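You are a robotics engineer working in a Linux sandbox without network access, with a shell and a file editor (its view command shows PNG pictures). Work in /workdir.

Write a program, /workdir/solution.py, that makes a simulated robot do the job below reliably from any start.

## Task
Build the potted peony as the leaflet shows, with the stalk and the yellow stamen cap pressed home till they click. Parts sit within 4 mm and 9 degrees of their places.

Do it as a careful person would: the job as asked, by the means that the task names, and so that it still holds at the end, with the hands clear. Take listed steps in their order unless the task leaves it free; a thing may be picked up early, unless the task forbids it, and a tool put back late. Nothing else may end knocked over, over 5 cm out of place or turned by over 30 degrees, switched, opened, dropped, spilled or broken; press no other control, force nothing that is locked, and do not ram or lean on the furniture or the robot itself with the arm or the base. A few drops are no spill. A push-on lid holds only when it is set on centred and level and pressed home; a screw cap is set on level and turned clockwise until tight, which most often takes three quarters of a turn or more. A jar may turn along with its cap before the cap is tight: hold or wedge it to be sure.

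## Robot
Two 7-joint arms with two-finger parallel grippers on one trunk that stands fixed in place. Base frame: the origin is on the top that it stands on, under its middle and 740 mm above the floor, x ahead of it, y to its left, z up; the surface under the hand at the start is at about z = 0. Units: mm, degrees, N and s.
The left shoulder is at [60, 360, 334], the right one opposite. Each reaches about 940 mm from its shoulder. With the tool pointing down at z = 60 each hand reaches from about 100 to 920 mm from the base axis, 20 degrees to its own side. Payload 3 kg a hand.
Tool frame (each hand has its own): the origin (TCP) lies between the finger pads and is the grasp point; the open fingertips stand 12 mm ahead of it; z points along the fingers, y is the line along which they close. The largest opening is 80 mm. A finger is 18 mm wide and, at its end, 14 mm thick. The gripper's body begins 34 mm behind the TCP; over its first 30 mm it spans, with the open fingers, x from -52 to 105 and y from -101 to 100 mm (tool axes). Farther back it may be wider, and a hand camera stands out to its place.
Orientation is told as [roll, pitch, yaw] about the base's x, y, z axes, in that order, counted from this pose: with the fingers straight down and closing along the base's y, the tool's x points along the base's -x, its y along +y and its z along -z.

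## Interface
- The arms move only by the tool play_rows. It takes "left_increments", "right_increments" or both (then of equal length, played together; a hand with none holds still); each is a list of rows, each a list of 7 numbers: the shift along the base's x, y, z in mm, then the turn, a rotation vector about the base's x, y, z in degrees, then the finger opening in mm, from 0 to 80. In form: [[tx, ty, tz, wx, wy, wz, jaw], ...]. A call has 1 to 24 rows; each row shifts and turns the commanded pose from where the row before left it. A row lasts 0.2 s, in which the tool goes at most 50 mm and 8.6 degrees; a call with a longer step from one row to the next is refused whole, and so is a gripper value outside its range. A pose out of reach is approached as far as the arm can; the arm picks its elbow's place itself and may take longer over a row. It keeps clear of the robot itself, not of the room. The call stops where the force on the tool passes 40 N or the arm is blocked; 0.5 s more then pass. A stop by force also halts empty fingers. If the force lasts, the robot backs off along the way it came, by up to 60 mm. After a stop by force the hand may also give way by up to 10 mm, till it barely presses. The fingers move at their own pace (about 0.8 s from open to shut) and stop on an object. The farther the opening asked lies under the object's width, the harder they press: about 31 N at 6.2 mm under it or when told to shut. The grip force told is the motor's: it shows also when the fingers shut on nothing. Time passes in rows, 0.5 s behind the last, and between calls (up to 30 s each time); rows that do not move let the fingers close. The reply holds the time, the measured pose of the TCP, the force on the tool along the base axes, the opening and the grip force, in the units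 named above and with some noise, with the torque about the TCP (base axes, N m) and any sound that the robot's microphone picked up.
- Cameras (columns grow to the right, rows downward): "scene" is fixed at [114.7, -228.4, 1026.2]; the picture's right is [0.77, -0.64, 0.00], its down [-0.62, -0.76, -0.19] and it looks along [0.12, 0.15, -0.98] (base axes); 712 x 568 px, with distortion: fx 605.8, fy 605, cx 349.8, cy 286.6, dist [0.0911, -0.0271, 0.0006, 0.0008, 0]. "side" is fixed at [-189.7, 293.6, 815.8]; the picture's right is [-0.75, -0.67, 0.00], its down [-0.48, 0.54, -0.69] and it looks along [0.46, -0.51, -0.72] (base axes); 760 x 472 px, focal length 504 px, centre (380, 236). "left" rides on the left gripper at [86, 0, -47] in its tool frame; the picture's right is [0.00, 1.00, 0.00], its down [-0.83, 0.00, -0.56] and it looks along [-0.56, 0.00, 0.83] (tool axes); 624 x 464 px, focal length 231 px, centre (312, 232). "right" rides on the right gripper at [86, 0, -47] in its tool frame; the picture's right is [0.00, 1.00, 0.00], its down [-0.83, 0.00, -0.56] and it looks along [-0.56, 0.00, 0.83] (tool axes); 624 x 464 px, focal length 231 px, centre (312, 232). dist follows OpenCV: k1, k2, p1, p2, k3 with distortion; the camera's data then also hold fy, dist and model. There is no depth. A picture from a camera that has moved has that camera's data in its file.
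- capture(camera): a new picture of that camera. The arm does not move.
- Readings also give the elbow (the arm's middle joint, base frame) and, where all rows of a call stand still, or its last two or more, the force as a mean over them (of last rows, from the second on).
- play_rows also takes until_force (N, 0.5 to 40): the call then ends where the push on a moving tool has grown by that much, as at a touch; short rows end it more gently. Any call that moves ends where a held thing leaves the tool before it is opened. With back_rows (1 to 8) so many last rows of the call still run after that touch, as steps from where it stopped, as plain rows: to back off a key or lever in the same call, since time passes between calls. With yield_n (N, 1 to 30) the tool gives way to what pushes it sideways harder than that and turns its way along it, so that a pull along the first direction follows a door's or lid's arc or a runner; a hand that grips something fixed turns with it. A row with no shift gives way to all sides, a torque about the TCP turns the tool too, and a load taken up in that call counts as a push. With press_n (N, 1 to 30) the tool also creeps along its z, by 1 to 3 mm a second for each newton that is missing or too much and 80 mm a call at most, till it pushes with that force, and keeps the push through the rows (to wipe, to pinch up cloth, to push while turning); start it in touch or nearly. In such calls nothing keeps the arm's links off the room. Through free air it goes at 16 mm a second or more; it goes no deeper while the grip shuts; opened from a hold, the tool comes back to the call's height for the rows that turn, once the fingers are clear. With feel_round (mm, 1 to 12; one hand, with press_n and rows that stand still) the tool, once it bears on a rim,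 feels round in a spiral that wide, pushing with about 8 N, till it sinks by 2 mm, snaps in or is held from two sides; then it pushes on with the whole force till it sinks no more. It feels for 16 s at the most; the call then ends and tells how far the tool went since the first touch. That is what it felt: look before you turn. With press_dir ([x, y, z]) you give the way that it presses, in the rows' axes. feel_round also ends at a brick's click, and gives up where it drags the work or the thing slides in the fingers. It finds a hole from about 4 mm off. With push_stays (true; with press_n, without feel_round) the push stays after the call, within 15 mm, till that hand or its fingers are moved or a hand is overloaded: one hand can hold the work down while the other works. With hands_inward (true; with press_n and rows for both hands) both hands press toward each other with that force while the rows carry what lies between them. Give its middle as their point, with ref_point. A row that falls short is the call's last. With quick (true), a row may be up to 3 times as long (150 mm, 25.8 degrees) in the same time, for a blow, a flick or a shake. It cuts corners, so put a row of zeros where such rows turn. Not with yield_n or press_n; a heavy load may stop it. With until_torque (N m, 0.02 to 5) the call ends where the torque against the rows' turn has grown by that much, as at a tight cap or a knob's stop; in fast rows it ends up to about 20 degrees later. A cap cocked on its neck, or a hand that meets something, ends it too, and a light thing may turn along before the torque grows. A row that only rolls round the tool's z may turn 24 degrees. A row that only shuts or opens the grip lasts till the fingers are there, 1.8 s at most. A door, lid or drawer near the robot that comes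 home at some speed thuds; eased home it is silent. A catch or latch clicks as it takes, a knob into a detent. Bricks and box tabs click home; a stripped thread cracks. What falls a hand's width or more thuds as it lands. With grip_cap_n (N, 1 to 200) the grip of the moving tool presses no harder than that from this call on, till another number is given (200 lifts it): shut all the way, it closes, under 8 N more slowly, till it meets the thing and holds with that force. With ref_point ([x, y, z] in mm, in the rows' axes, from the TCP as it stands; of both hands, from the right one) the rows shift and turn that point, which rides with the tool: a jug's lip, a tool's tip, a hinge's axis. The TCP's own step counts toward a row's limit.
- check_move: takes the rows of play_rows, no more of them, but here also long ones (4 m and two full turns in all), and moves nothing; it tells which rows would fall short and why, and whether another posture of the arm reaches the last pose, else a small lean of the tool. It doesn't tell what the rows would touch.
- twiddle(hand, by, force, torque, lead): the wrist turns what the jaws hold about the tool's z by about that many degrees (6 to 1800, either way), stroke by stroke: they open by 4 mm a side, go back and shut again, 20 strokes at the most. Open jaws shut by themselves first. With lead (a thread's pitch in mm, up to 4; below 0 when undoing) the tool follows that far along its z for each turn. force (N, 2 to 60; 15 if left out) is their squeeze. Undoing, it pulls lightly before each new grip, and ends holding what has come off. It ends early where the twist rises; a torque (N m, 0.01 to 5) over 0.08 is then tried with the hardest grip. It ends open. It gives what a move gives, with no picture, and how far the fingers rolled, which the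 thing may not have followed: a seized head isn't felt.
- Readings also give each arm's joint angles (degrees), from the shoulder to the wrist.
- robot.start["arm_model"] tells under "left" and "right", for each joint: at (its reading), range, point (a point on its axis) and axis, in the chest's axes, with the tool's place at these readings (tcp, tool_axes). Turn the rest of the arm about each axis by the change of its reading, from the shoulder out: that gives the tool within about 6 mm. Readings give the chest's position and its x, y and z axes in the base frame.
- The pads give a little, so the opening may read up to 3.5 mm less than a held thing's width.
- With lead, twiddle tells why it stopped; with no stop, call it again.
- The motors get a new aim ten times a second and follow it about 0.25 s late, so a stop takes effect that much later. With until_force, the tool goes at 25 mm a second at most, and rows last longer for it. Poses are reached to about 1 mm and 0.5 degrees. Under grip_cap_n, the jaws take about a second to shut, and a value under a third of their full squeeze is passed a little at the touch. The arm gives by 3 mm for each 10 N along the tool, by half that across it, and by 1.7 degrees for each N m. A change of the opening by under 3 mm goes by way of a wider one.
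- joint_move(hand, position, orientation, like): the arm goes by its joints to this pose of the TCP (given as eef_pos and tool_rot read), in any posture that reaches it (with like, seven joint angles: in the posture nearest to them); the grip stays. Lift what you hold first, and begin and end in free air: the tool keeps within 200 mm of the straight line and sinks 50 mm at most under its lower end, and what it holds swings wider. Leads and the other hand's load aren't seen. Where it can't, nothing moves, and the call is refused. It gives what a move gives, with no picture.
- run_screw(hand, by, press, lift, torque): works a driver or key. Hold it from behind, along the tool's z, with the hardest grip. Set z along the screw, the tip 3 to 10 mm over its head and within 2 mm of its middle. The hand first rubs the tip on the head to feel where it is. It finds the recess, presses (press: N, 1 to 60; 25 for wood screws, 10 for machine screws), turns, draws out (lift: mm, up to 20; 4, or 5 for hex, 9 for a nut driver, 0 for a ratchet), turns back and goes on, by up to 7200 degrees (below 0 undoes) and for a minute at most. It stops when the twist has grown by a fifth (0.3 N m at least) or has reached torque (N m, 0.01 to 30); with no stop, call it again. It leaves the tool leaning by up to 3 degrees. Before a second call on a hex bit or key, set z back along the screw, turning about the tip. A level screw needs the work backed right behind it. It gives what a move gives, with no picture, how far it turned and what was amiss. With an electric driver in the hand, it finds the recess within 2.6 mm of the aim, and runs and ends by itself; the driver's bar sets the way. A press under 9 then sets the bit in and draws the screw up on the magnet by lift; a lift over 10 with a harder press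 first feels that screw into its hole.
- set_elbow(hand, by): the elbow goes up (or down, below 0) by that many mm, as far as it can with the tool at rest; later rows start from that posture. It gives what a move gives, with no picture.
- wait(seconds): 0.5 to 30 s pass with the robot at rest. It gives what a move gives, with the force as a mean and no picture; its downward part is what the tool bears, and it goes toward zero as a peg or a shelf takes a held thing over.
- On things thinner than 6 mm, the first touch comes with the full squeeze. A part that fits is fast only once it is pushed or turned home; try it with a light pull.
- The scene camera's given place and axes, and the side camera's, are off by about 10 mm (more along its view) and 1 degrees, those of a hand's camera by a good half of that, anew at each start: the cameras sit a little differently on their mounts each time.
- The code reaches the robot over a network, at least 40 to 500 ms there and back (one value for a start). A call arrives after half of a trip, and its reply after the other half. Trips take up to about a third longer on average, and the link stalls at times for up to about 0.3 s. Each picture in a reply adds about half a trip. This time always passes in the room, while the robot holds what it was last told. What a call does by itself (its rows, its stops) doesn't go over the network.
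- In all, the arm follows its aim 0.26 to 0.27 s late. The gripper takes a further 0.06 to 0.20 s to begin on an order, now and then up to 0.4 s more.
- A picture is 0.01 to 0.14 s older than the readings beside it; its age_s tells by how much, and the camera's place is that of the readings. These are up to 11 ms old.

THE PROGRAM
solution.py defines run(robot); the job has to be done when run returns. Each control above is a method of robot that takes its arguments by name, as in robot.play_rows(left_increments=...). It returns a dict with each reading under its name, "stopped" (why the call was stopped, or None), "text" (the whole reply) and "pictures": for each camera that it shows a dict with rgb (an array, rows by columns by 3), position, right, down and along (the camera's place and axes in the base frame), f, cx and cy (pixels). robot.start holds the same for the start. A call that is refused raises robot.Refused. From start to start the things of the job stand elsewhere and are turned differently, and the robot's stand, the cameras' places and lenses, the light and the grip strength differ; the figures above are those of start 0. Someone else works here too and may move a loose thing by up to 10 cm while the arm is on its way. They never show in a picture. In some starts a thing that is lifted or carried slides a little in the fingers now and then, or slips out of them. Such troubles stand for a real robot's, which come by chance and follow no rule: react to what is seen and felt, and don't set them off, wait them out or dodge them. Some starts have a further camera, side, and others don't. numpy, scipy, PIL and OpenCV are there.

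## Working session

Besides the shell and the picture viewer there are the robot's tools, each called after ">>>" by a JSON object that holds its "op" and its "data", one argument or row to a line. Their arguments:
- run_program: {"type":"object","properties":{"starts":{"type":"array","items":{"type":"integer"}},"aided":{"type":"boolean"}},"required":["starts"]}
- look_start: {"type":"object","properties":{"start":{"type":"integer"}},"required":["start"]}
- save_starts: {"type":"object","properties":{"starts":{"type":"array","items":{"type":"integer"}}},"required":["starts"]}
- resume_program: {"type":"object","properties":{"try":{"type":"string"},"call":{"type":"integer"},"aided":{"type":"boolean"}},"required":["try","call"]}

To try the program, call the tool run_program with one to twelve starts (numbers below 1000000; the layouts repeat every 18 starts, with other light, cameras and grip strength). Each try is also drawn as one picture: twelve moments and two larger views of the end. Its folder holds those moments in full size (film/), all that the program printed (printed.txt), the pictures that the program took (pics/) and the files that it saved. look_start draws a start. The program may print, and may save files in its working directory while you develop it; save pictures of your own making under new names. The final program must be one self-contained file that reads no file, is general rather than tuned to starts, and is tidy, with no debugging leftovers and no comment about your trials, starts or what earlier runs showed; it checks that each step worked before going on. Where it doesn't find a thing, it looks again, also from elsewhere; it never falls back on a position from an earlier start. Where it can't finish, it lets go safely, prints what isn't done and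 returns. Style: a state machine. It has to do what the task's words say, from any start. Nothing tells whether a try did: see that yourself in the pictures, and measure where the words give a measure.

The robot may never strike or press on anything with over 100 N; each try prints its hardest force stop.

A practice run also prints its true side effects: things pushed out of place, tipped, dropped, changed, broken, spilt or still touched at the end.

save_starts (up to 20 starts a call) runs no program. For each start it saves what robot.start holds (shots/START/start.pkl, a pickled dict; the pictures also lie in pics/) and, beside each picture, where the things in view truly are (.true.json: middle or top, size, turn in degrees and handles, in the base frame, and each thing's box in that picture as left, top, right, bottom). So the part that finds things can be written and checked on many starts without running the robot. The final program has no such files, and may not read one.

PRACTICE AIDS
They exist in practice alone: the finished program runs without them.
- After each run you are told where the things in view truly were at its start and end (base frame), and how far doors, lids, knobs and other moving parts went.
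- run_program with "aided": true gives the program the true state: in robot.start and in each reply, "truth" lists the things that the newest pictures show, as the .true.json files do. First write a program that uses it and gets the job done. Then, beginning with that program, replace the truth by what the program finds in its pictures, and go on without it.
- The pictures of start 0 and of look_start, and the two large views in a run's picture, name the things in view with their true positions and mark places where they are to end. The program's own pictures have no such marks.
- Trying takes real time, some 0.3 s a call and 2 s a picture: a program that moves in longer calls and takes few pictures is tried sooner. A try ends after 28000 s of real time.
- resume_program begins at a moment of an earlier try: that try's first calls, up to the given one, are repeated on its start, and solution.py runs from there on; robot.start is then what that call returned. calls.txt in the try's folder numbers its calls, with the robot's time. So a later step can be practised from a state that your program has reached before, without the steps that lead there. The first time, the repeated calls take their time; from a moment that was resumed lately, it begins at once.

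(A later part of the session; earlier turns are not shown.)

```bash
cd /workdir; cat src/40_motion.py
```

```text
# ---------------------------------------------------------------------------------------------------- the room

MAT_HALF = np.array([145, 280])
MAT_TOP = 8
HOLDER = np.array([115, -250, 0])
PEGS = [(5, 85, 0), (85, 70, 0)]


def robot_stand():
    base = pose()
    return [cylinder(base, 60, 0, 50), box(base, (-90, -32, 0), (74, 32, 145)), cylinder(base, 26, 0, 1200)]


def walls(mat):
    return [box(mat, (375, -FAR, 0), (FAR, FAR, FAR)), box(mat, (-FAR, -FAR, 0), (FAR, -635, FAR)),
            box(mat, (170, -FAR, 680), (FAR, FAR, FAR))]


def leaflet_frame(mat):
    return mat @ pose((158, 5, 0)) @ turn(Y, 29.5)


def furniture(mat):
    """What stands round the mat: walls and shelf, the leaflet on its stand, the basket and the folded shirts."""
    return walls(mat) + [box(leaflet_frame(mat), (0, -221, 0), (25, 221, 315)),
                         box(mat, (165, -216, 0), (375, 226, 25)), box(mat, (300, -216, 0), (375, 226, 270)),
                         box(mat, (-10, -620, 0), (270, -341, 76)), box(mat, (-15, 298, 0), (195, 540, 50))]


def table_and_mat(mat):
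    return [box(pose(), (-FAR, -FAR, -FAR), (FAR, FAR, 0)), box(mat, (*(-MAT_HALF - 2), 0), (*(MAT_HALF + 2), MAT_TOP)),
            cylinder(mat @ pose(HOLDER), 19, 0, 38)] + [cylinder(mat @ pose(peg), 6, 0, 24) for peg in PEGS]


def unseen_parts(mat):
    """What to keep out of before the parts have been found."""
    return [box(mat, (-400, -500, 0), (300, 500, 100)), cylinder(mat @ pose(HOLDER), 40, 0, 235)]


def unknown_room():
    """What to keep out of before the mat has been seen."""
    base = pose()
    return [box(base, (-FAR, -FAR, -FAR), (FAR, FAR, 0)), box(base, (250, -FAR, 0), (FAR, FAR, 270)),
            box(base, (690, -FAR, 0), (FAR, FAR, FAR)), box(base, (-FAR, -FAR, 0), (FAR, -540, FAR)),
            box(base, (485, -FAR, 680), (FAR, FAR, FAR))]


# ---------------------------------------------------------------------------------------------------- moving

ARM_ROOM = 10
TRAVEL_ROOM = 16
SNUG = 0.5
WIDE_OPEN = 80.0


@dataclass
class Option:
    """A way to do something: the tool travels to the first pose, and slides through the others."""
    cost: float
    path: list
    opening: float = WIDE_OPEN
    detail: object = None
    posture: np.ndarray = None


def along(path):
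    """Poses on the straight lines through the path, after its first."""
    return [between(a, b, share) for a, b in zip(path, path[1:]) for share in (1 / 3, 2 / 3, 1)]


class Arms:
    """Both arms: their readings, collision checks, planning and motion."""

    def __init__(self, robot):
        self.robot = robot
        self.reply = robot.start
        self.kinematics = {hand: Kinematics(hand, robot.start) for hand in HANDS}
        self.jaws = dict.fromkeys(HANDS, WIDE_OPEN)
        self.mount_error = dict.fromkeys(HANDS, pose())
        self.load = dict.fromkeys(HANDS, np.zeros((0, 4)))
        self.claimed = dict.fromkeys(HANDS, np.zeros((0, 4)))
        self.whim = 0.0
        self.room = unknown_room()
        self.things = {}
        self.sounds = []
        self.random = np.random.default_rng(0)

    # readings

    def posture(self, hand):
        return np.array(self.reply[hand + "_joint angles"], float)

    def tool(self, hand):
        return tool_pose(self.reply[hand + "_eef_pos"], self.reply[hand + "_tool_rot"])

    def opening(self, hand):
        return self.reply[hand + "_opening"]

    def note(self, reply):
        self.reply = reply
        self.sounds.append(str(reply.get("heard") or ""))
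        return reply["stopped"]

    def heard_click(self):
        return any("snap" in sound or "click" in sound for sound in self.sounds)

    def spheres(self, hand, loaded=True):
        on_tool = self.on_tool(hand) if loaded else hand_balls(self.opening(hand))
        centres, radii, _ = self.kinematics[hand].body(self.posture(hand), on_tool)
        return np.c_[centres[0], radii]

    def claim(self, hand, path):
        """Keeps the other arm out of the room that this one will need along the path; None gives the room back."""
        passed = self.kinematics[hand].follow(self.posture(hand), along(path)) if path else None
        self.claimed[hand] = np.zeros((0, 4))
        if passed is not None:
            centres, radii, _ = self.kinematics[hand].body(passed[1::2], self.on_tool(hand))
            self.claimed[hand] = np.concatenate([np.c_[c, radii] for c in centres])

    def on_tool(self, hand, opening=None):
        return np.r_[hand_balls(self.opening(hand) if opening is None else opening), self.load[hand]]

    def capture(self, hand):
        tool = self.tool(hand)
        fingers = moved_balls(tool, hand_balls(self.opening(hand))[-2 * len(FINGER_BALLS):])
        blockers = np.r_[fingers, self.spheres(OTHER[hand], loaded=False)]
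        picture = Picture(hand, self.robot.capture(camera=hand)["pictures"][hand], self.mount_error[hand], tool, blockers)
        dbg_picture(picture)  #DBG
        return picture

    # collision checks

    def solids(self, ignore=()):
        return robot_stand() + self.room + [s for name, shape in self.things.items() if name not in ignore
                                            for s in shape]

    def hand_gaps(self, hand, tools, spheres, ignore=()):
        """The least room that spheres on the tool have to the surroundings and the other arm, for each tool pose."""
        tools = np.asarray(tools)
        centres = spheres[:, :3] @ tools[:, :3, :3].transpose(0, 2, 1) + tools[:, None, :3, 3]
        return np.minimum(clearances(self.solids(ignore), centres, spheres[:, 3]),
                          self.room_to_other(hand, centres, spheres[:, 3]))

    def room_to_other(self, hand, centres, radii):
        other = np.r_[self.spheres(OTHER[hand]), self.claimed[OTHER[hand]]]
        apart = (cdist(centres.reshape(-1, 3), other[:, :3]) - other[:, 3]).min(1).reshape(centres.shape[:-1])
        return (apart - radii).min(1) - 6

    def gaps(self, hand, postures, on_tool, ignore=()):
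        """The least room that the arm has to the surroundings, the other arm and itself, for each posture."""
        centres, radii, links = self.kinematics[hand].body(postures, on_tool)
        moving = links >= 2
        room = [clearances(self.solids(ignore), centres[:, moving], radii[moving] + ARM_ROOM * (links[moving] < 7)),
                self.room_to_other(hand, centres[:, moving], radii[moving])]
        for near, far, allowance in (links <= 2, links >= 5, -5), (links == 5, links == 8, 16):
            apart = np.linalg.norm(centres[:, near, None] - centres[:, None, far], axis=-1)
            room.append((apart - radii[near, None] - radii[far]).min((1, 2)) + allowance)
        return np.min(room, 0)

    def glide(self, hand, posture, path, opening, ignore=()):
        """The postures in which the bare hand slides along the path, or None where it cannot."""
        steps = along(path)
        if self.hand_gaps(hand, steps, hand_balls(opening), ignore).min() < SNUG:
            return None
        passed = self.kinematics[hand].follow(posture, steps)
        return passed if passed is not None and self.gaps(hand, passed, hand_balls(opening), ignore).min() >= SNUG else None

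    # planning

    def posture_costs(self, hand, postures):
        slack = self.kinematics[hand].slack(postures)
        travel = np.abs(postures - self.posture(hand)) @ JOINT_LEVERS / 160
        return travel + 1.5 * np.maximum(0, 18 - slack) + np.abs(postures[:, 2]) / 10

    def with_posture(self, hand, option, ignore):
        """The option with the best posture for it, or None."""
        arm, loaded = self.kinematics[hand], self.on_tool(hand, option.opening)
        steps = along(option.path)
        room = self.hand_gaps(hand, steps, hand_balls(option.opening), ignore).min() if steps else PLENTY
        if room < SNUG or self.hand_gaps(hand, option.path[:1], loaded)[0] < 6:
            return None
        postures = arm.solutions(option.path[0])
        if not len(postures):
            return None
        postures = postures[np.argsort(self.posture_costs(hand, postures))[:60]]
        gaps = self.gaps(hand, postures, loaded)
        costs = option.cost + self.posture_costs(hand, postures) + 0.4 * np.maximum(0, 30 - gaps) + 3 * max(0, 6 - room)
        for k in [k for k in np.argsort(costs) if gaps[k] > 5][:12:3]:
            passed = self.glide(hand, postures[k], option.path, option.opening, ignore) if steps else postures[[k]]
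            if passed is not None:
                return replace(option, cost=costs[k] + 1.5 * max(0, 12 - arm.slack(passed).min()), posture=postures[k])
        return None

    def ranked(self, hand, options, ignore=(), enough=10):
        """The options that the arm can carry out, each with its posture, the best first.

        The things to ignore count at the first pose only, and so does the load.
        """
        options = [replace(o, cost=o.cost + self.whim * self.random.random()) for o in options]
        starts, now = np.reshape([o.path[0] for o in options], (-1, 4, 4)), self.tool(hand)
        turns = np.degrees(np.arccos(np.clip(((starts[:, :3, :3] * now[:3, :3]).sum((1, 2)) - 1) / 2, -1, 1)))
        order, found = np.argsort(np.array([o.cost for o in options]) + turns / 18), []
        for first in range(0, len(order), 40):
            batch = order[first:first + 40]
            for k in batch[self.hand_gaps(hand, starts[batch], PALM_BALLS) > 6]:
                found += filter(None, [self.with_posture(hand, options[k], ignore)])
                if len(found) >= enough:
                    return sorted(found, key=lambda o: o.cost)
        return sorted(found, key=lambda o: o.cost)

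    def route(self, hand, goal):
        """Postures that lead to the goal with straight joint moves, from a roadmap that is checked lazily."""
        arm, on_tool, start = self.kinematics[hand], self.on_tool(hand), self.posture(hand)
        ends = self.gaps(hand, np.array([start, goal]), on_tool) - 2

        def clear(nodes, a, b):
            length = np.abs(nodes[a] - nodes[b]) @ JOINT_LEVERS
            for count in 9, int(length / 16) + 3:
                share = np.linspace(0, 1, count)
                need = np.full(count, float(TRAVEL_ROOM))
                for node, way in (a, share), (b, 1 - share):
                    if node < 2:
                        need = np.minimum(need, ends[node] + 0.04 * way * length)
                if (self.gaps(hand, nodes[a] + share[:, None] * (nodes[b] - nodes[a]), on_tool) < need).any():
                    return False
            return True

        if clear([start, goal], 0, 1):
            return [goal]
        for count in 150, 500:
            share = np.clip(self.random.uniform(-0.3, 1.3, (count, 1)), 0, 1)
            spread = self.random.uniform(4, 35, (count, 1)) * [1, 1, 1, 1, 1.5, 1.2, 1.5]
            nodes = start + share * (goal - start) + self.random.normal(size=(count, 7)) * spread
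            nodes = np.clip(nodes, arm.low + 6, arm.high - 6)
            nodes = np.r_[[start, goal], nodes[self.gaps(hand, nodes, on_tool) > TRAVEL_ROOM + 10]]
            lengths, checked = cdist(nodes * JOINT_LEVERS, nodes * JOINT_LEVERS) + 150, set()
            for _ in range(count):
                cost, before = dijkstra(lengths, directed=False, indices=1, return_predecessors=True)
                if np.isinf(cost[0]):
                    break
                way = [0]
                while way[-1] != 1:
                    way.append(before[way[-1]])
                for a, b in zip(way, way[1:]):
                    if (a, b) not in checked and not clear(nodes, a, b):
                        lengths[a, b] = lengths[b, a] = 0
                        break
                    checked.add((a, b))
                else:
                    return list(nodes[way[1:]])
        return None

    # motion

    def joint_move(self, hand, goal):
        """A straight joint move, halved until the tool's way is too plain for the robot to choose another."""
        start = self.posture(hand)
        way = self.kinematics[hand].frames(np.linspace(start, goal, 12))[:, -1, :3, 3]
        swing = np.linalg.norm(way - np.linspace(way[0], way[-1], 12), axis=1).max()
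        if swing > 110 or min(way[0, 2], way[-1, 2]) - way[:, 2].min() > 25:
            self.joint_move(hand, (start + goal) / 2)
            return self.joint_move(hand, goal)
        tool = self.kinematics[hand].tool(goal)
        try:
            stopped = self.note(self.robot.joint_move(
                hand=hand, position=tool[:3, 3].tolist(), orientation=tool_angles(tool).tolist(), like=goal.tolist()))
        except self.robot.Refused as refusal:
            dbg("refused", refusal)  #DBG
            raise Refusal(str(refusal)) from refusal
        dbg_joints(hand, goal, self.posture(hand))  #DBG
        if stopped:
            raise Setback(f"the {hand} arm was stopped on its way: {stopped}")

    def travel(self, hand, options):
        """Takes an arm to the start of the first of the ranked options that it can get to."""
        for option in options[:5]:
            route = self.route(hand, option.posture)
            if route is None:
                dbg("no route")  #DBG
                continue
            try:
                for posture in route:
                    self.joint_move(hand, posture)
            except Refusal:
                continue
            return option
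        raise Setback("no free way for the arm")

    def rows(self, hand, steps, **limits):
        """Plays steps of shift and turn, with the jaws as last told; tells why they were stopped."""
        rows = [[*map(float, step), self.jaws[hand]] for step in steps]
        for first in range(0, len(rows), 24):
            if self.note(self.robot.play_rows(**{hand + "_increments": rows[first:first + 24]}, **limits)):
                break
        return self.reply["stopped"]

    def slide(self, hand, goal, pace=15.0, **limits):
        """Moves the tool in a straight line, by so many mm a row."""
        shift, twist = difference(self.tool(hand), goal)
        count = int(max(np.linalg.norm(shift) / pace, np.linalg.norm(twist) / 5)) + 1
        return self.rows(hand, [np.r_[shift, twist] / count] * count, **limits)

    def settle(self, hand, goal):
        """Slides to the goal and takes out what is left of the distance."""
        for _ in range(3):
            stopped = self.slide(hand, goal)
            if stopped:
                raise Setback(f"the {hand} hand was stopped: {stopped}")
            shift, twist = difference(self.tool(hand), goal)
            if np.linalg.norm(shift) < 0.45 and np.linalg.norm(twist) < 0.4:
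                return
        if np.linalg.norm(shift) > 2:
            raise Setback(f"the {hand} hand fell short")

    def rest(self, hand, count=1):
        return self.rows(hand, [np.zeros(6)] * count)

    def set_jaws(self, hand, opening):
        if opening != self.jaws[hand] or opening > self.opening(hand) + 2:
            self.jaws[hand] = float(opening)
            self.rest(hand)

    def park(self, hand):
        homes = [Option(k, [tool_pose((x, SIDE[hand] * y, z), (0, 0, 0))])
                 for k, (x, y, z) in enumerate([(360, 370, 400), (400, 330, 420), (420, 380, 380)])]
        if all(np.linalg.norm(self.tool(hand)[:3, 3] - home.path[0][:3, 3]) > 5 for home in homes):
            self.travel(hand, self.ranked(hand, homes))

    def look(self, hand, views):
        """Takes a picture from the first of the ranked views that the arm can get to."""
        self.travel(hand, views)
        self.rest(hand)
        return self.capture(hand)
```

```bash
cd /workdir; cat src/60_builder.py
```

```text
# ---------------------------------------------------------------------------------------------------- the job

HOVER = 62
APPROACH = 50
LIFT = 58
DEPTHS = (35, 25, 18, 13, 9.5, 7, 5)
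TOUCH = 3.0
PRESS = 14.0
TRIES = 8


def mouth_height(kind):
    """How high over the pot's bottom the part's foot meets what it goes into or onto."""
    return SOCKET_MOUTH if kind is STALK else TIP_HEIGHT


def threading_path(name, frame, held, depth):
    """Tool poses: over the plant, with the part threaded so deep, and drawn back from there."""
    mouth = mouth_height(PARTS[name])
    over, threaded = [frame @ pose((mouth + height) * Z) @ held for height in (HOVER, -depth)]
    return [over, threaded, threaded @ pose(-APPROACH * Z)]


def threading_depths(name):
    room = mouth_height(PARTS[name]) - seat_height(name)
    return [room] if name == "stalk" else [depth for depth in DEPTHS if depth <= room]


def share_in_sight(eye, points, blockers):
    rays = points - eye
    return np.mean(free_ranges(eye, unit(rays), blockers) > np.linalg.norm(rays, axis=1))


class Builder:
    """The state machine: each state is a method that returns the next one, or raises a Setback."""

    def __init__(self, robot):
        self.arms = Arms(robot)
        self.todo = list(PARTS)
        self.mat = None
        self.casts = {}
        self.places = {}
        self.hand = HANDS[0]
        self.hand_swapped = False
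        self.grip = None
        self.pick_path = None
        self.way_out = None
        self.released = False
        self.clicked = False
        self.setbacks = 0

    def run(self):
        state = self.get_bearings
        while state:
            try:
                dbg_state(self, state)  #DBG
                state = state()
            except Setback as setback:
                print(f"{self.todo[0] if self.todo else 'At the end'}: {setback}")
                state = self.recover

    # what is known

    @property
    def name(self):
        return self.todo[0]

    @property
    def kind(self):
        return PARTS[self.name]

    @property
    def plant(self):
        return self.places["pot"]

    @property
    def built(self):
        return [name for name in PARTS if name not in self.todo]

    def remember(self, name, place, slop=0.0):
        self.places[name], self.arms.things[name] = place, PARTS[name].solids(place, slop)

    def forget(self, name):
        self.places.pop(name, None)
        self.arms.things.pop(name, None)

    def move_plant(self, plant):
        change = plant @ inverse(self.plant)
        for name in self.built:
            self.remember(name, change @ self.places[name])

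    def take_stock(self, pictures, names):
        """Finds these loose parts anew in the pictures, the large ones first; the part in work is a twin's last."""
        for name in names:
            self.forget(name)
        maps = {}
        for name in sorted(names, key=lambda n: (n != "pot", -PARTS[n].radius, n == self.name)):
            kind = PARTS[name]
            if kind is STALK:
                self.remember(name, self.mat @ pose(HOLDER + MAT_TOP * Z), 12)
                continue
            height = 68 if kind is POT else 28 if kind.colour in ("pale", "pink") else 18
            if height not in maps:
                screens = [moved_balls(self.places[n], PARTS[n].spheres()) for n in {"pot", *self.built} if n in self.places]
                maps[height] = colour_maps(pictures, self.casts, height, np.concatenate([np.zeros((0, 4))] + screens))
            taken = furniture(self.mat) + robot_stand() + [cylinder(self.mat @ pose(HOLDER), 28, 0, 100)]
            place = spot(kind, maps[height], taken + [s for n, p in self.places.items() for s in PARTS[n].solids(p, 8)])
            if place is not None:
                self.remember(name, place, 7)

    def holds_part(self):
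        return self.grip is not None and abs(self.arms.opening(self.hand) - self.grip.width) < 3.5 + 0.15 * self.grip.width

    def check_hold(self):
        if not self.holds_part():
            raise Setback(f"it is not in the fingers, which read {self.arms.opening(self.hand)} mm")

    def let_go(self):
        self.arms.set_jaws(self.hand, self.grip.opening)
        self.arms.load[self.hand], self.grip = np.zeros((0, 4)), None

    def take_way_out(self):
        way_out, self.way_out = self.way_out, None
        if way_out is not None and self.arms.slide(self.hand, way_out):
            raise Setback("the hand was stopped as it drew back")

    # looking

    def look_round(self, hands, views):
        pictures = []
        for hand in hands:
            self.arms.park(OTHER[hand])
            for options in survey_views(hand, self.mat, views):
                ranked = self.arms.ranked(hand, options)
                if ranked:
                    pictures.append(self.arms.look(hand, ranked))
        return pictures

    def look_twice(self, hand, centre, eyes, target):
        """Two pictures of the target, from eyes that lie well apart as seen from the centre."""
        first = self.arms.look(hand, self.arms.ranked(hand, views_from(eyes, target)))
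        return [first, self.arms.look(hand, self.arms.ranked(hand, views_from(apart_from(first, centre, eyes), target)))]

    def look_closely(self, hand, centre, elevations, ignore):
        solids = self.arms.solids(ignore)
        eyes = [(cost, eye) for cost, eye in eyes_round(centre, elevations) if line_is_free(eye, centre, solids)]
        return self.look_twice(hand, centre, eyes, centre)

    # states

    def get_bearings(self):
        """Finds the mat, calibrates the hand cameras on the table and the leaflet, and takes stock of the parts."""
        arms = self.arms
        arms.room = unknown_room()
        pictures = [arms.look(hand, arms.ranked(hand, first_views(hand))) for hand in HANDS]
        self.mat = find_mat(pictures)
        arms.room = table_and_mat(self.mat) + furniture(self.mat) + unseen_parts(self.mat)
        pictures += self.look_round(HANDS, TABLE_VIEWS + LEAFLET_VIEWS)
        arms.mount_error = calibrate(pictures)
        for picture in pictures:
            picture.camera = picture.tool @ LENS @ arms.mount_error[picture.hand]
        self.mat = find_mat(pictures)
        arms.room = table_and_mat(self.mat) + furniture(self.mat)
        self.casts = {hand: mat_chroma([p for p in pictures if p.hand == hand], self.mat) for hand in HANDS}
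        dbg_dump("survey", pictures=pictures, mat=self.mat)  #DBG
        self.take_stock(pictures, self.todo)
        return self.find

    def survey(self):
        """Looks over the whole table again for the parts that are still loose."""
        hands = [OTHER[self.hand]] if self.grip else HANDS
        pictures = self.look_round(hands, TABLE_VIEWS)
        dbg_dump("resurvey", pictures=pictures, mat=self.mat)  #DBG
        self.take_stock(pictures, [n for n in self.todo if n != self.name or not self.grip])
        if self.name in self.places:
            self.released = False
            return self.find
        if self.released:
            return self.check
        raise Setback("it is nowhere to be seen")

    def find(self):
        """Measures from close by how the next part lies."""
        if self.name not in self.places:
            return self.survey
        place = self.places[self.name]
        self.hand = HANDS[bool(place[1, 3] < 0) != self.hand_swapped]
        self.arms.park(OTHER[self.hand])
        core_height = self.kind.shape.core.points[0, 2]
        centre = place[:3, 3] * [1, 1, 0] + (core_height + MAT_TOP / 2) * Z
        pictures = self.look_closely(self.hand, centre, (52, 63), [self.name])
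        found = self.kind.shape.fit(pictures, resting_poses(self.kind, place), (15, 15, 9))
        dbg_dump("find", pictures=pictures, name=self.name, guess=place, found=found)  #DBG
        if found is None:
            self.take_stock(pictures, [self.name])
            raise Setback("it is not where it was seen")
        self.remember(self.name, found)
        return self.next_part if self.kind is POT else self.pick

    def pick(self):
        """Takes the part with a grip in which it can also be threaded."""
        arms, hand, kind, place = self.arms, self.hand, self.kind, self.places[self.name]
        lying = angle_between(place[:3, 2], Z) > 60
        lift = LIFT * (place[:3, 2] if kind is STALK and not lying else Z)
        options = []
        for grip in lying_grips(kind, place) if lying else kind.grips:
            tool = place @ grip.taken
            options.append(Option(grip.cost + angle_between(tool[:3, 2], -Z) / 4,
                                  [tool @ pose(-APPROACH * Z), tool, shifted(tool, lift)], grip.opening, grip))
        ranked = arms.ranked(hand, options, [self.name])
        ranked = list(itertools.islice((o for o in ranked if self.threadings(o.detail, enough=1)), 3))
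        if not ranked:
            self.hand_swapped = not self.hand_swapped
            raise Setback(f"the {hand} hand has no grip for it")
        arms.set_jaws(hand, max(option.opening for option in ranked))
        option = arms.travel(hand, ranked)
        arms.set_jaws(hand, option.opening)
        arms.rest(hand)
        if not kind.shape.still_at(arms.capture(hand), place):
            raise Setback("it has moved")
        self.way_out, taken, lifted = self.pick_path = option.path
        arms.settle(hand, between(self.way_out, taken, 0.45))
        stopped = arms.slide(hand, taken, 5, until_force=TOUCH)
        if np.linalg.norm(difference(arms.tool(hand), taken)[0]) > 3:
            raise Setback(f"the fingers did not get round it: {stopped}")
        self.grip, self.way_out = option.detail, lifted
        arms.set_jaws(hand, 0)
        arms.rest(hand)
        dbg("  shut", arms.opening(hand), self.grip.width, difference(taken, arms.tool(hand))[0], angle_between(taken[:3, 2], -Z))  #DBG
        self.check_hold()
        self.forget(self.name)
        arms.load[hand] = moved_balls(inverse(self.grip.held), kind.spheres())
        self.take_way_out()
        self.check_hold()
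        return self.carry

    def spins(self):
        """How the part may be turned on the plant: the small spray's leaves go between those of the large one."""
        if self.kind is not SMALL_SPRAY:
            return np.arange(0, 360, 15.0)
        return azimuth_of((inverse(self.plant) @ self.places["large leaf spray"])[:3, 0]) + np.array([60, 180, 300])

    def threadings(self, grip, enough=10):
        """Ways to thread the part that leave it in sight from the other hand's side."""
        kind, azimuths = self.kind, np.arange(0, 360, 15)
        core, hand = self.held_shape().core.points, moved_balls(grip.held, hand_balls(grip.width))
        eyes = core.mean(0) + 125 * heading(azimuths, kind.sight[1])
        sight = np.array([share_in_sight(eye, core, hand) for eye in eyes]) * ((cdist(eyes, hand[:, :3]) - hand[:, 3]).min(1) > 45)
        options = []
        for spin in self.spins():
            frame = self.plant @ turn(Z, spin)
            facing = np.maximum(0, heading(azimuths + azimuth_of(frame[:3, 0])) @ (-SIDE[self.hand] * Y)) ** 2
            for k, depth in enumerate(threading_depths(self.name)):
                options.append(Option(8 * k - 40 * facing @ sight / facing.sum(),
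                                      threading_path(self.name, frame, grip.held, depth), grip.opening))
        return self.arms.ranked(self.hand, options, enough=enough)

    def held_shape(self):
        return STALK_FOOT if self.kind is STALK else self.kind.shape

    def guide_shape(self):
        """What the part is aimed at, in the plant's frame: the pot's socket, or the free end of the stalk."""
        if self.kind is STALK:
            return POT.shape
        return stalk_tip(TIP_HEIGHT, TIP_HEIGHT - seat_height(self.name))

    def carry(self):
        """Brings the part over the plant."""
        arms = self.arms
        arms.park(OTHER[self.hand])
        option = arms.travel(self.hand, self.threadings(self.grip))
        arms.rest(self.hand)
        self.check_hold()
        arms.claim(self.hand, option.path)
        return self.aim

    def aim(self):
        """The other hand measures the held part and what it is to meet, in the same two pictures."""
        arms, kind, shape = self.arms, self.kind, self.held_shape()
        part = arms.tool(self.hand) @ inverse(self.grip.held)
        core, mouth = apply(part, shape.core.points), apply(self.plant, mouth_height(kind) * Z)
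        holder, body = arms.spheres(self.hand, loaded=False), kind.solids(part, 2)
        eyes = [(cost + 40 * (1 - share), eye) for cost, eye in eyes_round(core[0] * Z + part[:3, 3] * [1, 1, 0], kind.sight)
                if (share := share_in_sight(eye, core, holder)) > 0.35
                and line_is_free(eye, mouth, body) and share_in_sight(eye, mouth[None], holder)]
        pictures = self.look_twice(OTHER[self.hand], core[0], eyes, (core[0] + mouth) / 2)
        self.check_hold()
        plant = self.guide_shape().fit(pictures, [self.plant], (15, 15, 3), 15 if kind is STALK else 0.3)
        found = shape.fit(pictures, turned_about(part, shape.core.points[0, 2], leanings(20, 10)), (12, 12, 12))
        dbg_aim(self, pictures, part, found, plant)  #DBG
        if plant is None:
            raise Setback("the plant is not where it was seen")
        self.move_plant(plant)
        if found is None:
            raise Setback("it is not to be made out in the hand")
        self.grip = replace(self.grip, held=inverse(found) @ arms.tool(self.hand))
        arms.load[self.hand] = moved_balls(inverse(self.grip.held), kind.spheres())
        return self.thread

    def thread(self):
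        """Lines the part up, and lowers it gently as far as the hand has room."""
        arms, hand, held = self.arms, self.hand, self.grip.held
        arms.claim(hand, None)
        level = with_axis(arms.tool(hand) @ inverse(held), self.plant[:3, 2])
        spin = azimuth_of((inverse(self.plant) @ level)[:3, 0])
        if self.kind is SMALL_SPRAY:
            spin = min(self.spins(), key=lambda s: angle_between(heading(s), heading(spin)))
        frame = self.plant @ turn(Z, spin)
        for depth in threading_depths(self.name):
            over, threaded, drawn_back = path = threading_path(self.name, frame, held, depth)
            if arms.glide(hand, arms.posture(hand), [arms.tool(hand)] + path, self.grip.opening) is not None:
                break
        else:
            raise Setback("the hand has no room to thread it")
        arms.slide(hand, over)
        self.way_out = over
        arms.settle(hand, between(over, threaded, (HOVER - 6) / (HOVER + depth)))
        self.check_hold()
        home = mouth_height(self.kind) - seat_height(self.name)
        goal = shifted(threaded, -2 * frame[:3, 2]) if depth == home else threaded
        arms.sounds.clear()
        stopped = arms.slide(hand, goal, 4, until_force=TOUCH)
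        reached = depth - difference(threaded, arms.tool(hand))[0] @ frame[:3, 2]
        dbg("  threaded", depth, reached, arms.reply[hand + "_force"], arms.opening(hand))  #DBG
        if self.kind in (STALK, CAP) and stopped and reached > 2.5 and not arms.heard_click():
            arms.slide(hand, goal, 2, until_force=PRESS)
        elif reached < min(depth, 10) - 2:
            raise Setback("it did not go on")
        self.check_hold()
        self.clicked = arms.heard_click()
        if self.kind is STALK and not self.clicked:
            raise Setback("it did not click")
        self.way_out = drawn_back
        self.remember(self.name, frame @ pose(seat_height(self.name) * Z))
        return self.shift_pot if self.kind is STALK and self.better_stands() else self.release

    def better_stands(self):
        """Level places with room all round for the pot, the best first; none if it stands well enough."""
        def badness(places):
            beyond = (np.abs(apply(inverse(self.mat), places))[:, :2] - MAT_HALF).max(1)
            fixed = clearances(self.arms.room[2:] + robot_stand(), places[:, None] + 20 * Z, 20.0)
            crowding = sum(np.maximum(0, 95 + PARTS[n].radius / 2 - np.hypot(*(places - p[:3, 3])[:, :2].T)) ** 2
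                           for n, p in self.places.items() if n not in ("pot", "stalk"))
            return np.linalg.norm(places - here, axis=1) / 5 + crowding / 40 + FAR * ((np.abs(beyond) < 42) | (fixed < 38))

        here = self.plant[:3, 3] * [1, 1, 0]
        if angle_between(self.plant[:3, 2], Z) < 2.5:
            return []
        places = here + np.stack(np.meshgrid(*[np.arange(-120, 121, 8)] * 2, [0]), -1).reshape(-1, 3)
        on_mat = (np.abs(apply(inverse(self.mat), places))[:, :2] < MAT_HALF).all(1)
        return list((places + MAT_TOP * on_mat[:, None] * Z)[np.argsort(badness(places))[:20]])

    def shift_pot(self):
        """Lifts the pot by its stalk and sets it down level."""
        arms, hand = self.arms, self.hand
        arms.park(OTHER[hand])
        held = inverse(self.plant) @ arms.tool(hand)
        for stand in self.better_stands():
            level = with_axis(pose(stand, self.plant[:3, :3]), Z)
            path = [p @ held for p in (self.plant, shifted(self.plant, 45 * Z), shifted(level, 45 * Z), level)]
            if arms.glide(hand, arms.posture(hand), path, self.grip.opening, ["pot", "stalk"]) is not None:
                break
        else:
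            return self.release
        for tool in path[1], path[2], shifted(path[3], 8 * Z):
            arms.slide(hand, tool, 8)
            dbg("  pot carried", arms.reply[hand + "_force"], arms.opening(hand))  #DBG
        arms.slide(hand, shifted(path[3], -6 * Z), 2, until_force=2 * TOUCH)
        self.remember("stalk", level @ inverse(self.plant) @ self.places["stalk"])
        self.move_plant(level)
        self.way_out = arms.tool(hand) @ pose(-APPROACH * Z)
        return self.release

    def release(self):
        self.released = True
        self.let_go()
        self.arms.rest(self.hand)
        self.take_way_out()
        self.clicked = self.clicked or self.arms.heard_click()
        return self.press_cap if self.kind is CAP and not self.clicked else self.check

    def press_cap(self):
        """Pushes the cap home with the shut fingers."""
        arms, hand = self.arms, self.hand
        top = seat_height(self.name) + CAP.length + FINGERTIP
        paths = [[self.plant @ turn(Z, spin) @ pose((top + height) * Z, DOWN) for height in (APPROACH, -3)]
                 for spin in np.arange(0, 360, 30.0)]
        arms.park(OTHER[hand])
        arms.set_jaws(hand, 0)
        self.way_out, pressed = arms.travel(hand, arms.ranked(hand, [Option(0, p, 0) for p in paths], ["stalk", self.name])).path
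        arms.settle(hand, between(self.way_out, pressed, 0.6))
        arms.slide(hand, pressed, 2, until_force=PRESS)
        dbg("  pressed", difference(pressed, arms.tool(hand))[0], arms.reply[hand + "_force"])  #DBG
        self.clicked = arms.heard_click()
        self.take_way_out()
        if not self.clicked:
            raise Setback("it did not click")
        return self.check

    def check(self):
        """Makes sure that the part sits in its place on the plant."""
        self.arms.park(self.hand)
        seat = self.plant @ pose(seat_height(self.name) * Z)
        shape = self.kind.shape
        centre = apply(seat, shape.core.points[0] * Z)
        pictures = self.look_closely(OTHER[self.hand], centre, self.kind.sight, [self.name, "stalk"])
        found = shape.fit(pictures, [seat], (12, 12, 4) if self.kind is STALK else (4, 4, 5))
        dbg_dump("check", pictures=pictures, name=self.name, guess=seat, found=found)  #DBG
        if found is not None and self.kind is STALK:
            self.move_plant(found @ pose(-SOCKET_FLOOR * Z))
            seat = found
        if found is not None: dbg("  seat", apply(inverse(seat), found[:3, 3]), angle_between(found[:3, 2], seat[:3, 2]), azimuth_of(found[:3, 0]))  #DBG
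        if found is None or np.linalg.norm(found[:3, 3] - seat[:3, 3]) > 4 or angle_between(found[:3, 2], seat[:3, 2]) > 9:
            raise Setback("it is not seen in its place")
        self.remember(self.name, found)
        return self.next_part

    def next_part(self):
        self.todo.pop(0)
        self.hand_swapped = self.released = self.clicked = False
        self.setbacks = self.arms.whim = 0
        return self.find if self.todo else self.finish

    def recover(self):
        """Gets the hand clear and takes the step up again, with a growing liking for other ways to do it."""
        self.setbacks += 1
        self.arms.whim = 6.0 * self.setbacks
        self.arms.claim(self.hand, None)
        if self.setbacks > TRIES + 3:
            print("Not done:", ", ".join(self.todo) or "drawing the hands back")
            return None
        if self.grip and not self.holds_part():
            self.let_go()
        self.take_way_out()
        if self.setbacks > TRIES or not self.todo:
            return self.finish
        if not self.casts:
            return self.get_bearings
        if self.released:
            if self.setbacks % 3:
                return self.press_cap if self.kind is CAP and not self.clicked else self.check
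            return self.survey
        return self.carry if self.grip else self.find

    def finish(self):
        """Puts back what is still held, and draws both hands away."""
        arms, hand = self.arms, self.hand
        if self.grip:
            approach, taken, lifted = self.pick_path
            arms.travel(hand, arms.ranked(hand, [Option(0, [lifted], self.grip.width)]))
            arms.slide(hand, taken, 4, until_force=TOUCH)
            self.let_go()
            arms.slide(hand, approach)
        for hand in HANDS:
            arms.park(hand)
        print("Not done: " + ", ".join(self.todo) if self.todo else "The peony is built.")
        return None


def run(robot):
    Builder(robot).run()
```

```bash
cd /workdir; cat src/30_camera.py src/34_outline.py
```

```text
# ---------------------------------------------------------------------------------------------------- hand cameras

PALM_ROWS = 28
FAINT = 0.035
LENS = pose((86, 0, -47), turn(Y, -34.15)[:3, :3] @ np.array([Y, -X, Z]).T)


class Picture:
    """A picture of a hand camera. The camera's pose has x to the right, y down and z along the view."""

    def __init__(self, hand, data, mount_error, tool, blockers):
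        self.hand, self.rgb, self.focal, self.tool, self.blockers = hand, data["rgb"], data["f"], tool, blockers
        self.centre = np.array([data["cx"], data["cy"]]) - 0.5
        self.camera = tool @ LENS @ mount_error

    @property
    def eye(self):
        return self.camera[:3, 3]

    def project(self, points):
        local = apply(inverse(self.camera), points)
        return local[..., :2] / np.maximum(local[..., 2:], 1e-3) * self.focal + self.centre

    def rays(self, pixels):
        return np.c_[(pixels - self.centre) / self.focal, np.ones(len(pixels))]

    @cached_property
    def free_range(self):
        """How far the view is free of the robot, at every third pixel."""
        rows, columns = np.mgrid[1:self.rgb.shape[0]:3, 1:self.rgb.shape[1]:3]
        rays = unit(self.rays(np.c_[columns.ravel(), rows.ravel()])) @ self.camera[:3, :3].T
        ranges = free_ranges(self.eye, rays, self.blockers).reshape(rows.shape).astype(np.float32)
        ranges[rows > self.rgb.shape[0] - PALM_ROWS] = 0
        ranges[[0, -1]] = ranges[:, [0, -1]] = 0
        return cv2.erode(ranges, np.ones((2, 2)))

    def shows(self, points):
        return np.linalg.norm(points - self.eye, axis=-1) < sample(self.free_range, (self.project(points) - 1) / 3)

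    def chroma(self):
        """The logarithms of red and of blue over green."""
        logs = np.log(cv2.GaussianBlur(self.rgb.astype(np.float32), (0, 0), 0.8) + 6)
        return logs[..., [0, 2]] - logs[..., [1]]

    @cached_property
    def slopes(self):
        """How fast each colour changes to the right and downward, for the brightness there."""
        smooth = cv2.GaussianBlur(self.rgb.astype(np.float32), (0, 0), 0.7)
        level = 8 * (cv2.GaussianBlur(smooth.mean(2), (0, 0), 2)[..., None] + 25)
        return [cv2.Sobel(smooth, -1, dx, 1 - dx) / level for dx in (1, 0)]

    @cached_property
    def edges(self):
        """Cosine and sine of twice the direction across the edge at each pixel; near nought where there is none."""
        dx, dy = self.slopes
        xx, yy, xy = (dx * dx).sum(2), (dy * dy).sum(2), (dx * dy).sum(2)
        around = cv2.GaussianBlur(xx + yy, (0, 0), 1.5)
        return np.dstack([xx - yy, 2 * xy]) / (0.6 * (xx + yy) + 0.4 * around + FAINT ** 2)[..., None]

    @cached_property
    def wide_edges(self):
        return 2 * cv2.GaussianBlur(self.edges, (0, 0), 2.5)


def free_ranges(eye, rays, blockers):
    """How far each ray of unit length goes before it meets one of the spheres."""
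    offsets = blockers[:, :3] - eye
    along = rays @ offsets.T
    inside = blockers[:, 3] ** 2 - (offsets ** 2).sum(1) + along ** 2
    return np.where((inside > 0) & (along > 0), along - np.sqrt(np.abs(inside)), FAR).min(-1, initial=FAR)


def sample(image, pixels):
    flat = np.reshape(pixels, (-1, 2)).astype(np.float32)
    padded = np.resize(flat, (len(flat) // 1024 + 1, 1024, 2))
    values = cv2.remap(image, padded, None, cv2.INTER_LINEAR, borderMode=cv2.BORDER_REPLICATE)
    return values.reshape((-1,) + image.shape[2:])[:len(flat)].reshape(np.shape(pixels)[:-1] + image.shape[2:])


def viewing_pose(eye, target, roll, lift):
    """The tool pose that puts the camera at the eye, with the target so many degrees over the picture's middle."""
    camera = with_axis(pose(eye, DOWN) @ turn(Z, 90.0), np.subtract(target, eye))
    return camera @ turn(Z, -float(roll)) @ turn(X, -float(lift)) @ inverse(LENS)


def matched_features(pictures):
    """Rays, each in its camera's axes, to the features that pairs of pictures share, and the pairs' numbers."""
    sift = cv2.SIFT_create(900, contrastThreshold=0.02, enable_precise_upscale=True)
    found = [sift.detectAndCompute(cv2.cvtColor(p.rgb, cv2.COLOR_RGB2GRAY), None) for p in pictures]
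    pairs, first, second = [], [], []
    for i, j in itertools.combinations(range(len(pictures)), 2):
        if min(len(found[i][0]), len(found[j][0])) < 2:
            continue
        for best, runner_up in cv2.BFMatcher().knnMatch(found[i][1], found[j][1], k=2):
            a, b = found[i][0][best.queryIdx].pt, found[j][0][best.trainIdx].pt
            if best.distance < 0.7 * runner_up.distance and np.hypot(a[0] - b[0], a[1] - b[1]) > 4:
                pairs.append((i, j))
                first.append(pictures[i].rays(np.array([a]))[0])
                second.append(pictures[j].rays(np.array([b]))[0])
    return np.array(pairs), np.array(first), np.array(second)


def calibrate(pictures):
    """How far each camera sits off its stated place: the errors that make the rays to shared features meet."""
    pairs, first, second = matched_features(pictures)
    if len(pairs) < 200:
        raise Setback("too few features to calibrate the cameras")

    def errors(x):
        return {hand: pose(v[:3], Rotation.from_rotvec(v[3:] / 100).as_matrix())
                for hand, v in zip(HANDS, x.reshape(2, 6))}

    def misses(x):
        cameras = np.array([p.tool @ LENS @ errors(x)[p.hand] for p in pictures])
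        a, b = cameras[pairs[:, 0]], cameras[pairs[:, 1]]
        ray_a, ray_b = np.einsum("nij,nj->ni", a[:, :3, :3], first), np.einsum("nij,nj->ni", b[:, :3, :3], second)
        baseline = b[:, :3, 3] - a[:, :3, 3]
        line_a = np.einsum("nji,nj->ni", a[:, :3, :2], np.cross(baseline, ray_b))
        line_b = np.einsum("nji,nj->ni", b[:, :3, :2], np.cross(baseline, ray_a))
        scale = np.sqrt((line_a ** 2).sum(1) + (line_b ** 2).sum(1))
        return pictures[0].focal * (np.cross(baseline, ray_a) * ray_b).sum(1) / scale

    x = np.zeros(12)
    for tolerance in 3, 1, 0.3:
        x = least_squares(misses, x, loss="cauchy", f_scale=tolerance).x
    dbg("calibration", len(pairs), (np.abs(misses(x)) < 0.5).mean(), x)  #DBG
    if (np.abs(misses(x)) < 0.7).mean() < 0.35:
        raise Setback("the cameras' pictures do not agree")
    return errors(x)


# ---------------------------------------------------------------------------------------------------- outlines

SPACING = 1.3


@dataclass
class Outline:
    """Points on a part's edges, in the part's frame.

    A point shows if one of its two faces is turned to the camera. One with a side lies on the left or right
    silhouette of a round wall. The slack tells how far the true edge may lie off the point.
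    """
    points: np.ndarray
    tangents: np.ndarray
    faces: np.ndarray
    sides: np.ndarray
    slack: np.ndarray

    def __add__(self, other):
        return Outline(*[np.concatenate(pair) for pair in zip(vars(self).values(), vars(other).values())])

    def seen(self, picture, poses):
        """For each pose: the points, their pixels, the direction across the edge there, and which of them show."""
        rotations, places = poses[:, :3, :3], poses[:, None, :3, 3]
        eye = (picture.eye - places) @ rotations
        grazing = self.points[:, 0] / np.hypot(eye[..., 0], eye[..., 1])
        round_by = np.arctan2(eye[..., 1], eye[..., 0]) + self.sides * np.arccos(np.clip(grazing, -1, 1))
        on_wall = heading(np.degrees(round_by)) * self.points[:, :1] + self.points * Z
        local = np.where(self.sides[:, None] == 0, self.points, on_wall)
        points = local @ rotations.transpose(0, 2, 1) + places
        pixels = picture.project(points)
        along = picture.project(points + 0.1 * self.tangents @ rotations.transpose(0, 2, 1)) - pixels
        across = along[..., ::-1] * [1, -1] / (np.linalg.norm(along, axis=-1, keepdims=True) + 1e-9)
        facing = np.einsum("pni,nki->pnk", unit(eye - local), self.faces).max(-1) > 0.08
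        return points, pixels, across, np.where(self.sides == 0, facing, grazing < 0.5) & picture.shows(points)


def rim(radius, z, face, outward=True, slack=0.15):
    """A round edge of an end face that looks up (1) or down (-1); an outward one also shows from the side."""
    radial = circle(1, 0, min(60, int(2 * np.pi * radius / SPACING)))
    end = np.tile(face * Z, (len(radial), 1))
    return Outline(radius * radial + z * Z, np.cross(Z, radial), np.stack([end, radial if outward else end], 1),
                   np.zeros(len(radial)), np.full(len(radial), slack))


def wall(radius, bottom, top, slack=0.15):
    heights = np.linspace(bottom + 1, top - 1, min(30, int((top - bottom) / SPACING))).repeat(2)
    count = len(heights)
    return Outline(radius * X + heights[:, None] * Z, np.tile(Z, (count, 1)), np.zeros((count, 2, 3)),
                   np.resize([1, -1], count), np.full(count, slack))


def tube(radius, bore, bottom, top):
    return (rim(radius, top, 1) + rim(bore, top, 1, False) + wall(radius, bottom, top)
            + rim(radius, bottom, -1) + rim(bore, bottom, -1, False))


def leaves(margin, count, slack=0.3):
    """Leaves all round, the first along x, from points on one margin of it."""
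    curve = CubicSpline(np.linspace(0, 1, len(margin)), margin)
    shares = np.linspace(0.08, 0.95, int(margin[-1][0] / 4) + 3)
    copies = [turn(Z, 360 * k / count)[:3, :3] * [1, side, 1] for k in range(count) for side in (1, -1)]
    points = np.concatenate([curve(shares) @ c.T for c in copies])
    return Outline(points, np.concatenate([unit(curve(shares, 1)) @ c.T for c in copies]),
                   np.tile([Z, -Z], (len(points), 1, 1)), np.zeros(len(points)), np.full(len(points), slack))


def doubled(across):
    return np.stack([across[..., 0] ** 2 - across[..., 1] ** 2, 2 * across[..., 0] * across[..., 1]], -1)


def agreement(outline, pictures, poses, wide=False):
    """How well edges in the pictures run along the outline at each pose: the sum, and over how many points."""
    total, count = 0, 0
    for picture in pictures:
        _, pixels, across, shown = outline.seen(picture, poses)
        likeness = (sample(picture.wide_edges if wide else picture.edges, pixels) * doubled(across)).sum(-1)
        total, count = total + (likeness * shown).sum(1), count + shown.sum(1)
    return total, count


def best_shift(outline, pictures, guess, reach):
    """The guess shifted, within the reach along each axis, to where the outline fits best, and its merit."""
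    shifts = np.stack(np.meshgrid(*[np.linspace(-r, r, 2 * int(r / 0.7) + 1) for r in reach]), -1).reshape(-1, 3)
    pivot, merits = apply(guess, outline.points[0] * Z), np.zeros(len(shifts))
    for picture in pictures:
        _, pixels, across, shown = [a[0] for a in outline.seen(picture, guess[None])]
        if not shown.any():
            continue
        moves = np.clip(picture.project(pivot + shifts) - picture.project(pivot), -100, 100)
        corner, start = np.floor(pixels[shown].min(0)), np.floor(moves.min(0))
        spots = np.round(pixels[shown] - corner).astype(int)
        stencil = np.zeros((*(spots.max(0)[::-1] + 1), 2), np.float32)
        np.add.at(stencil, (spots[:, 1], spots[:, 0]), doubled(across[shown]))
        size = (spots.max(0) + moves.max(0) - start).astype(int) + 3
        window = cv2.warpAffine(picture.edges, np.c_[np.eye(2), -corner - start], tuple(size))
        merits += sample(cv2.matchTemplate(window, stencil, cv2.TM_CCORR), moves - start) - 0.3 * shown.sum()
    return merits.max(), shifted(guess, shifts[merits.argmax()])


def turned_about(p, pivot, rotations):
    """The pose turned about a point on its z, by each of the rotations in its own axes."""
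    return p @ pose(pivot * Z) @ rotations @ pose(-pivot * Z)


def leanings(most, step):
    """Rotations that lean z in all directions, by up to so many degrees."""
    return np.array([pose()] + [turn(heading(azimuth), float(step * k)) for k in range(1, int(most / step) + 1)
                                for azimuth in np.arange(6 * k) * 60 / k])


def refine(outline, pictures, guess, firmness):
    """The pose that lays the outline on the nearest edges; its axis stays within about so many degrees."""
    found, steps = guess, np.arange(-5, 5.1, 0.5)
    for width in 2.5, 2, 1.5, 1.2, 1, 1, 1:
        pivot = apply(found, outline.points[0] * Z)
        axis = np.outer(found[:3, 2], found[:3, 2])
        terms = [np.eye(3, 6) * 0.3, np.c_[np.zeros((3, 3)), (np.eye(3) - axis) * 57 / firmness + 5 * axis]]
        misses = [np.zeros(3), np.cross(found[:3, 2], guess[:3, 2]) * 57 / firmness]
        for picture in pictures:
            points, pixels, across, shown = [a[0] for a in outline.seen(picture, found[None])]
            points, pixels, across = points[shown], pixels[shown], across[shown]
            lines = pixels[:, None] + steps[:, None] * across[:, None]
            dx, dy = [sample(slope, lines) * across[:, None, [k]] for k, slope in enumerate(picture.slopes)]
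            strength = np.linalg.norm(dx + dy, axis=-1)
            before, peak, after = strength[:, :-2], strength[:, 1:-1], strength[:, 2:]
            offsets = steps[1:-1] + 0.25 * (after - before) / np.maximum(2 * peak - before - after, 1e-6)
            rates = np.stack([((picture.project(points + 0.01 * way) - pixels) * across).sum(1) * 100
                              for way in np.eye(3)], 1)
            slack = np.hypot(outline.slack[shown] * np.linalg.norm(rates, axis=1), 0.3)[:, None]
            trust = ((peak >= before) & (peak > after)) * peak ** 2 / (peak ** 2 + FAINT ** 2) \
                * np.exp(-0.5 * (offsets / (2 * width * slack)) ** 2)
            pick = np.arange(len(points)), trust.argmax(1)
            weights = np.sqrt(trust[pick]) / slack[:, 0] / 3
            terms.append(np.c_[rates, np.cross(points - pivot, rates)] * weights[:, None])
            misses.append(offsets[pick] * weights)
        step = np.linalg.lstsq(np.concatenate(terms), np.concatenate(misses), rcond=None)[0]
        found = pose(pivot + step[:3], Rotation.from_rotvec(step[3:]).as_matrix()) @ pose(-pivot) @ found
    return found


@dataclass(eq=False)
class Shape:
    """What a thing is known by in a picture: a small core, and all its edges, which repeat so often round its axis."""
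    core: Outline
    whole: Outline
    folds: int = 0

    def swing(self, pictures, guess):
        """The guess leant and spun about its core to where the far edges fit best."""
        spins = turn(Z, np.arange(0, 360 / self.folds, 3.0) if self.folds else np.zeros(1))
        rotations = (leanings(12, 3)[:, None] @ spins).reshape(-1, 4, 4)
        poses = turned_about(guess, self.core.points[0, 2], rotations)
        total, count = agreement(self.whole, pictures, poses, wide=True)
        return poses[np.argmax(total - 0.2 * count)]

    def fit(self, pictures, guesses, reach, firmness=15):
        """The pose near one of the guesses that the pictures bear out, or None."""
        placed = sorted((best_shift(self.core, pictures, guess, reach) for guess in guesses), key=lambda p: -p[0])
        poses = [refine(self.core, pictures, p, min(firmness, 5)) for _, p in placed[:4]]
        if self.whole is not self.core:
            poses = [refine(self.whole, pictures, self.swing(pictures, p), firmness) for p in poses]
        total, count = agreement(self.whole, pictures, np.array(poses))
        best = poses[np.argmax(total - 0.3 * count)]
        total, count = np.array([agreement(self.core, [picture], best[None]) for picture in pictures])[..., 0].T
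        dbg_fit(self, pictures, poses, best, total, count)  #DBG
        return best if (total >= 0.4 * count).all() and total.sum() > 0.5 * count.sum() and count.min() >= 10 else None

    def still_at(self, picture, place):
        """Whether the picture gives no cause to doubt that the thing is at this place."""
        nearest = best_shift(self.whole, [picture], place, (2, 2, 0))[1]
        total, count = agreement(self.whole, [picture], nearest[None])
        dbg("  still at", total / np.maximum(count, 1), count, nearest[:3, 3] - place[:3, 3])  #DBG
        return count[0] < 25 or total[0] > 0.3 * count[0]
```

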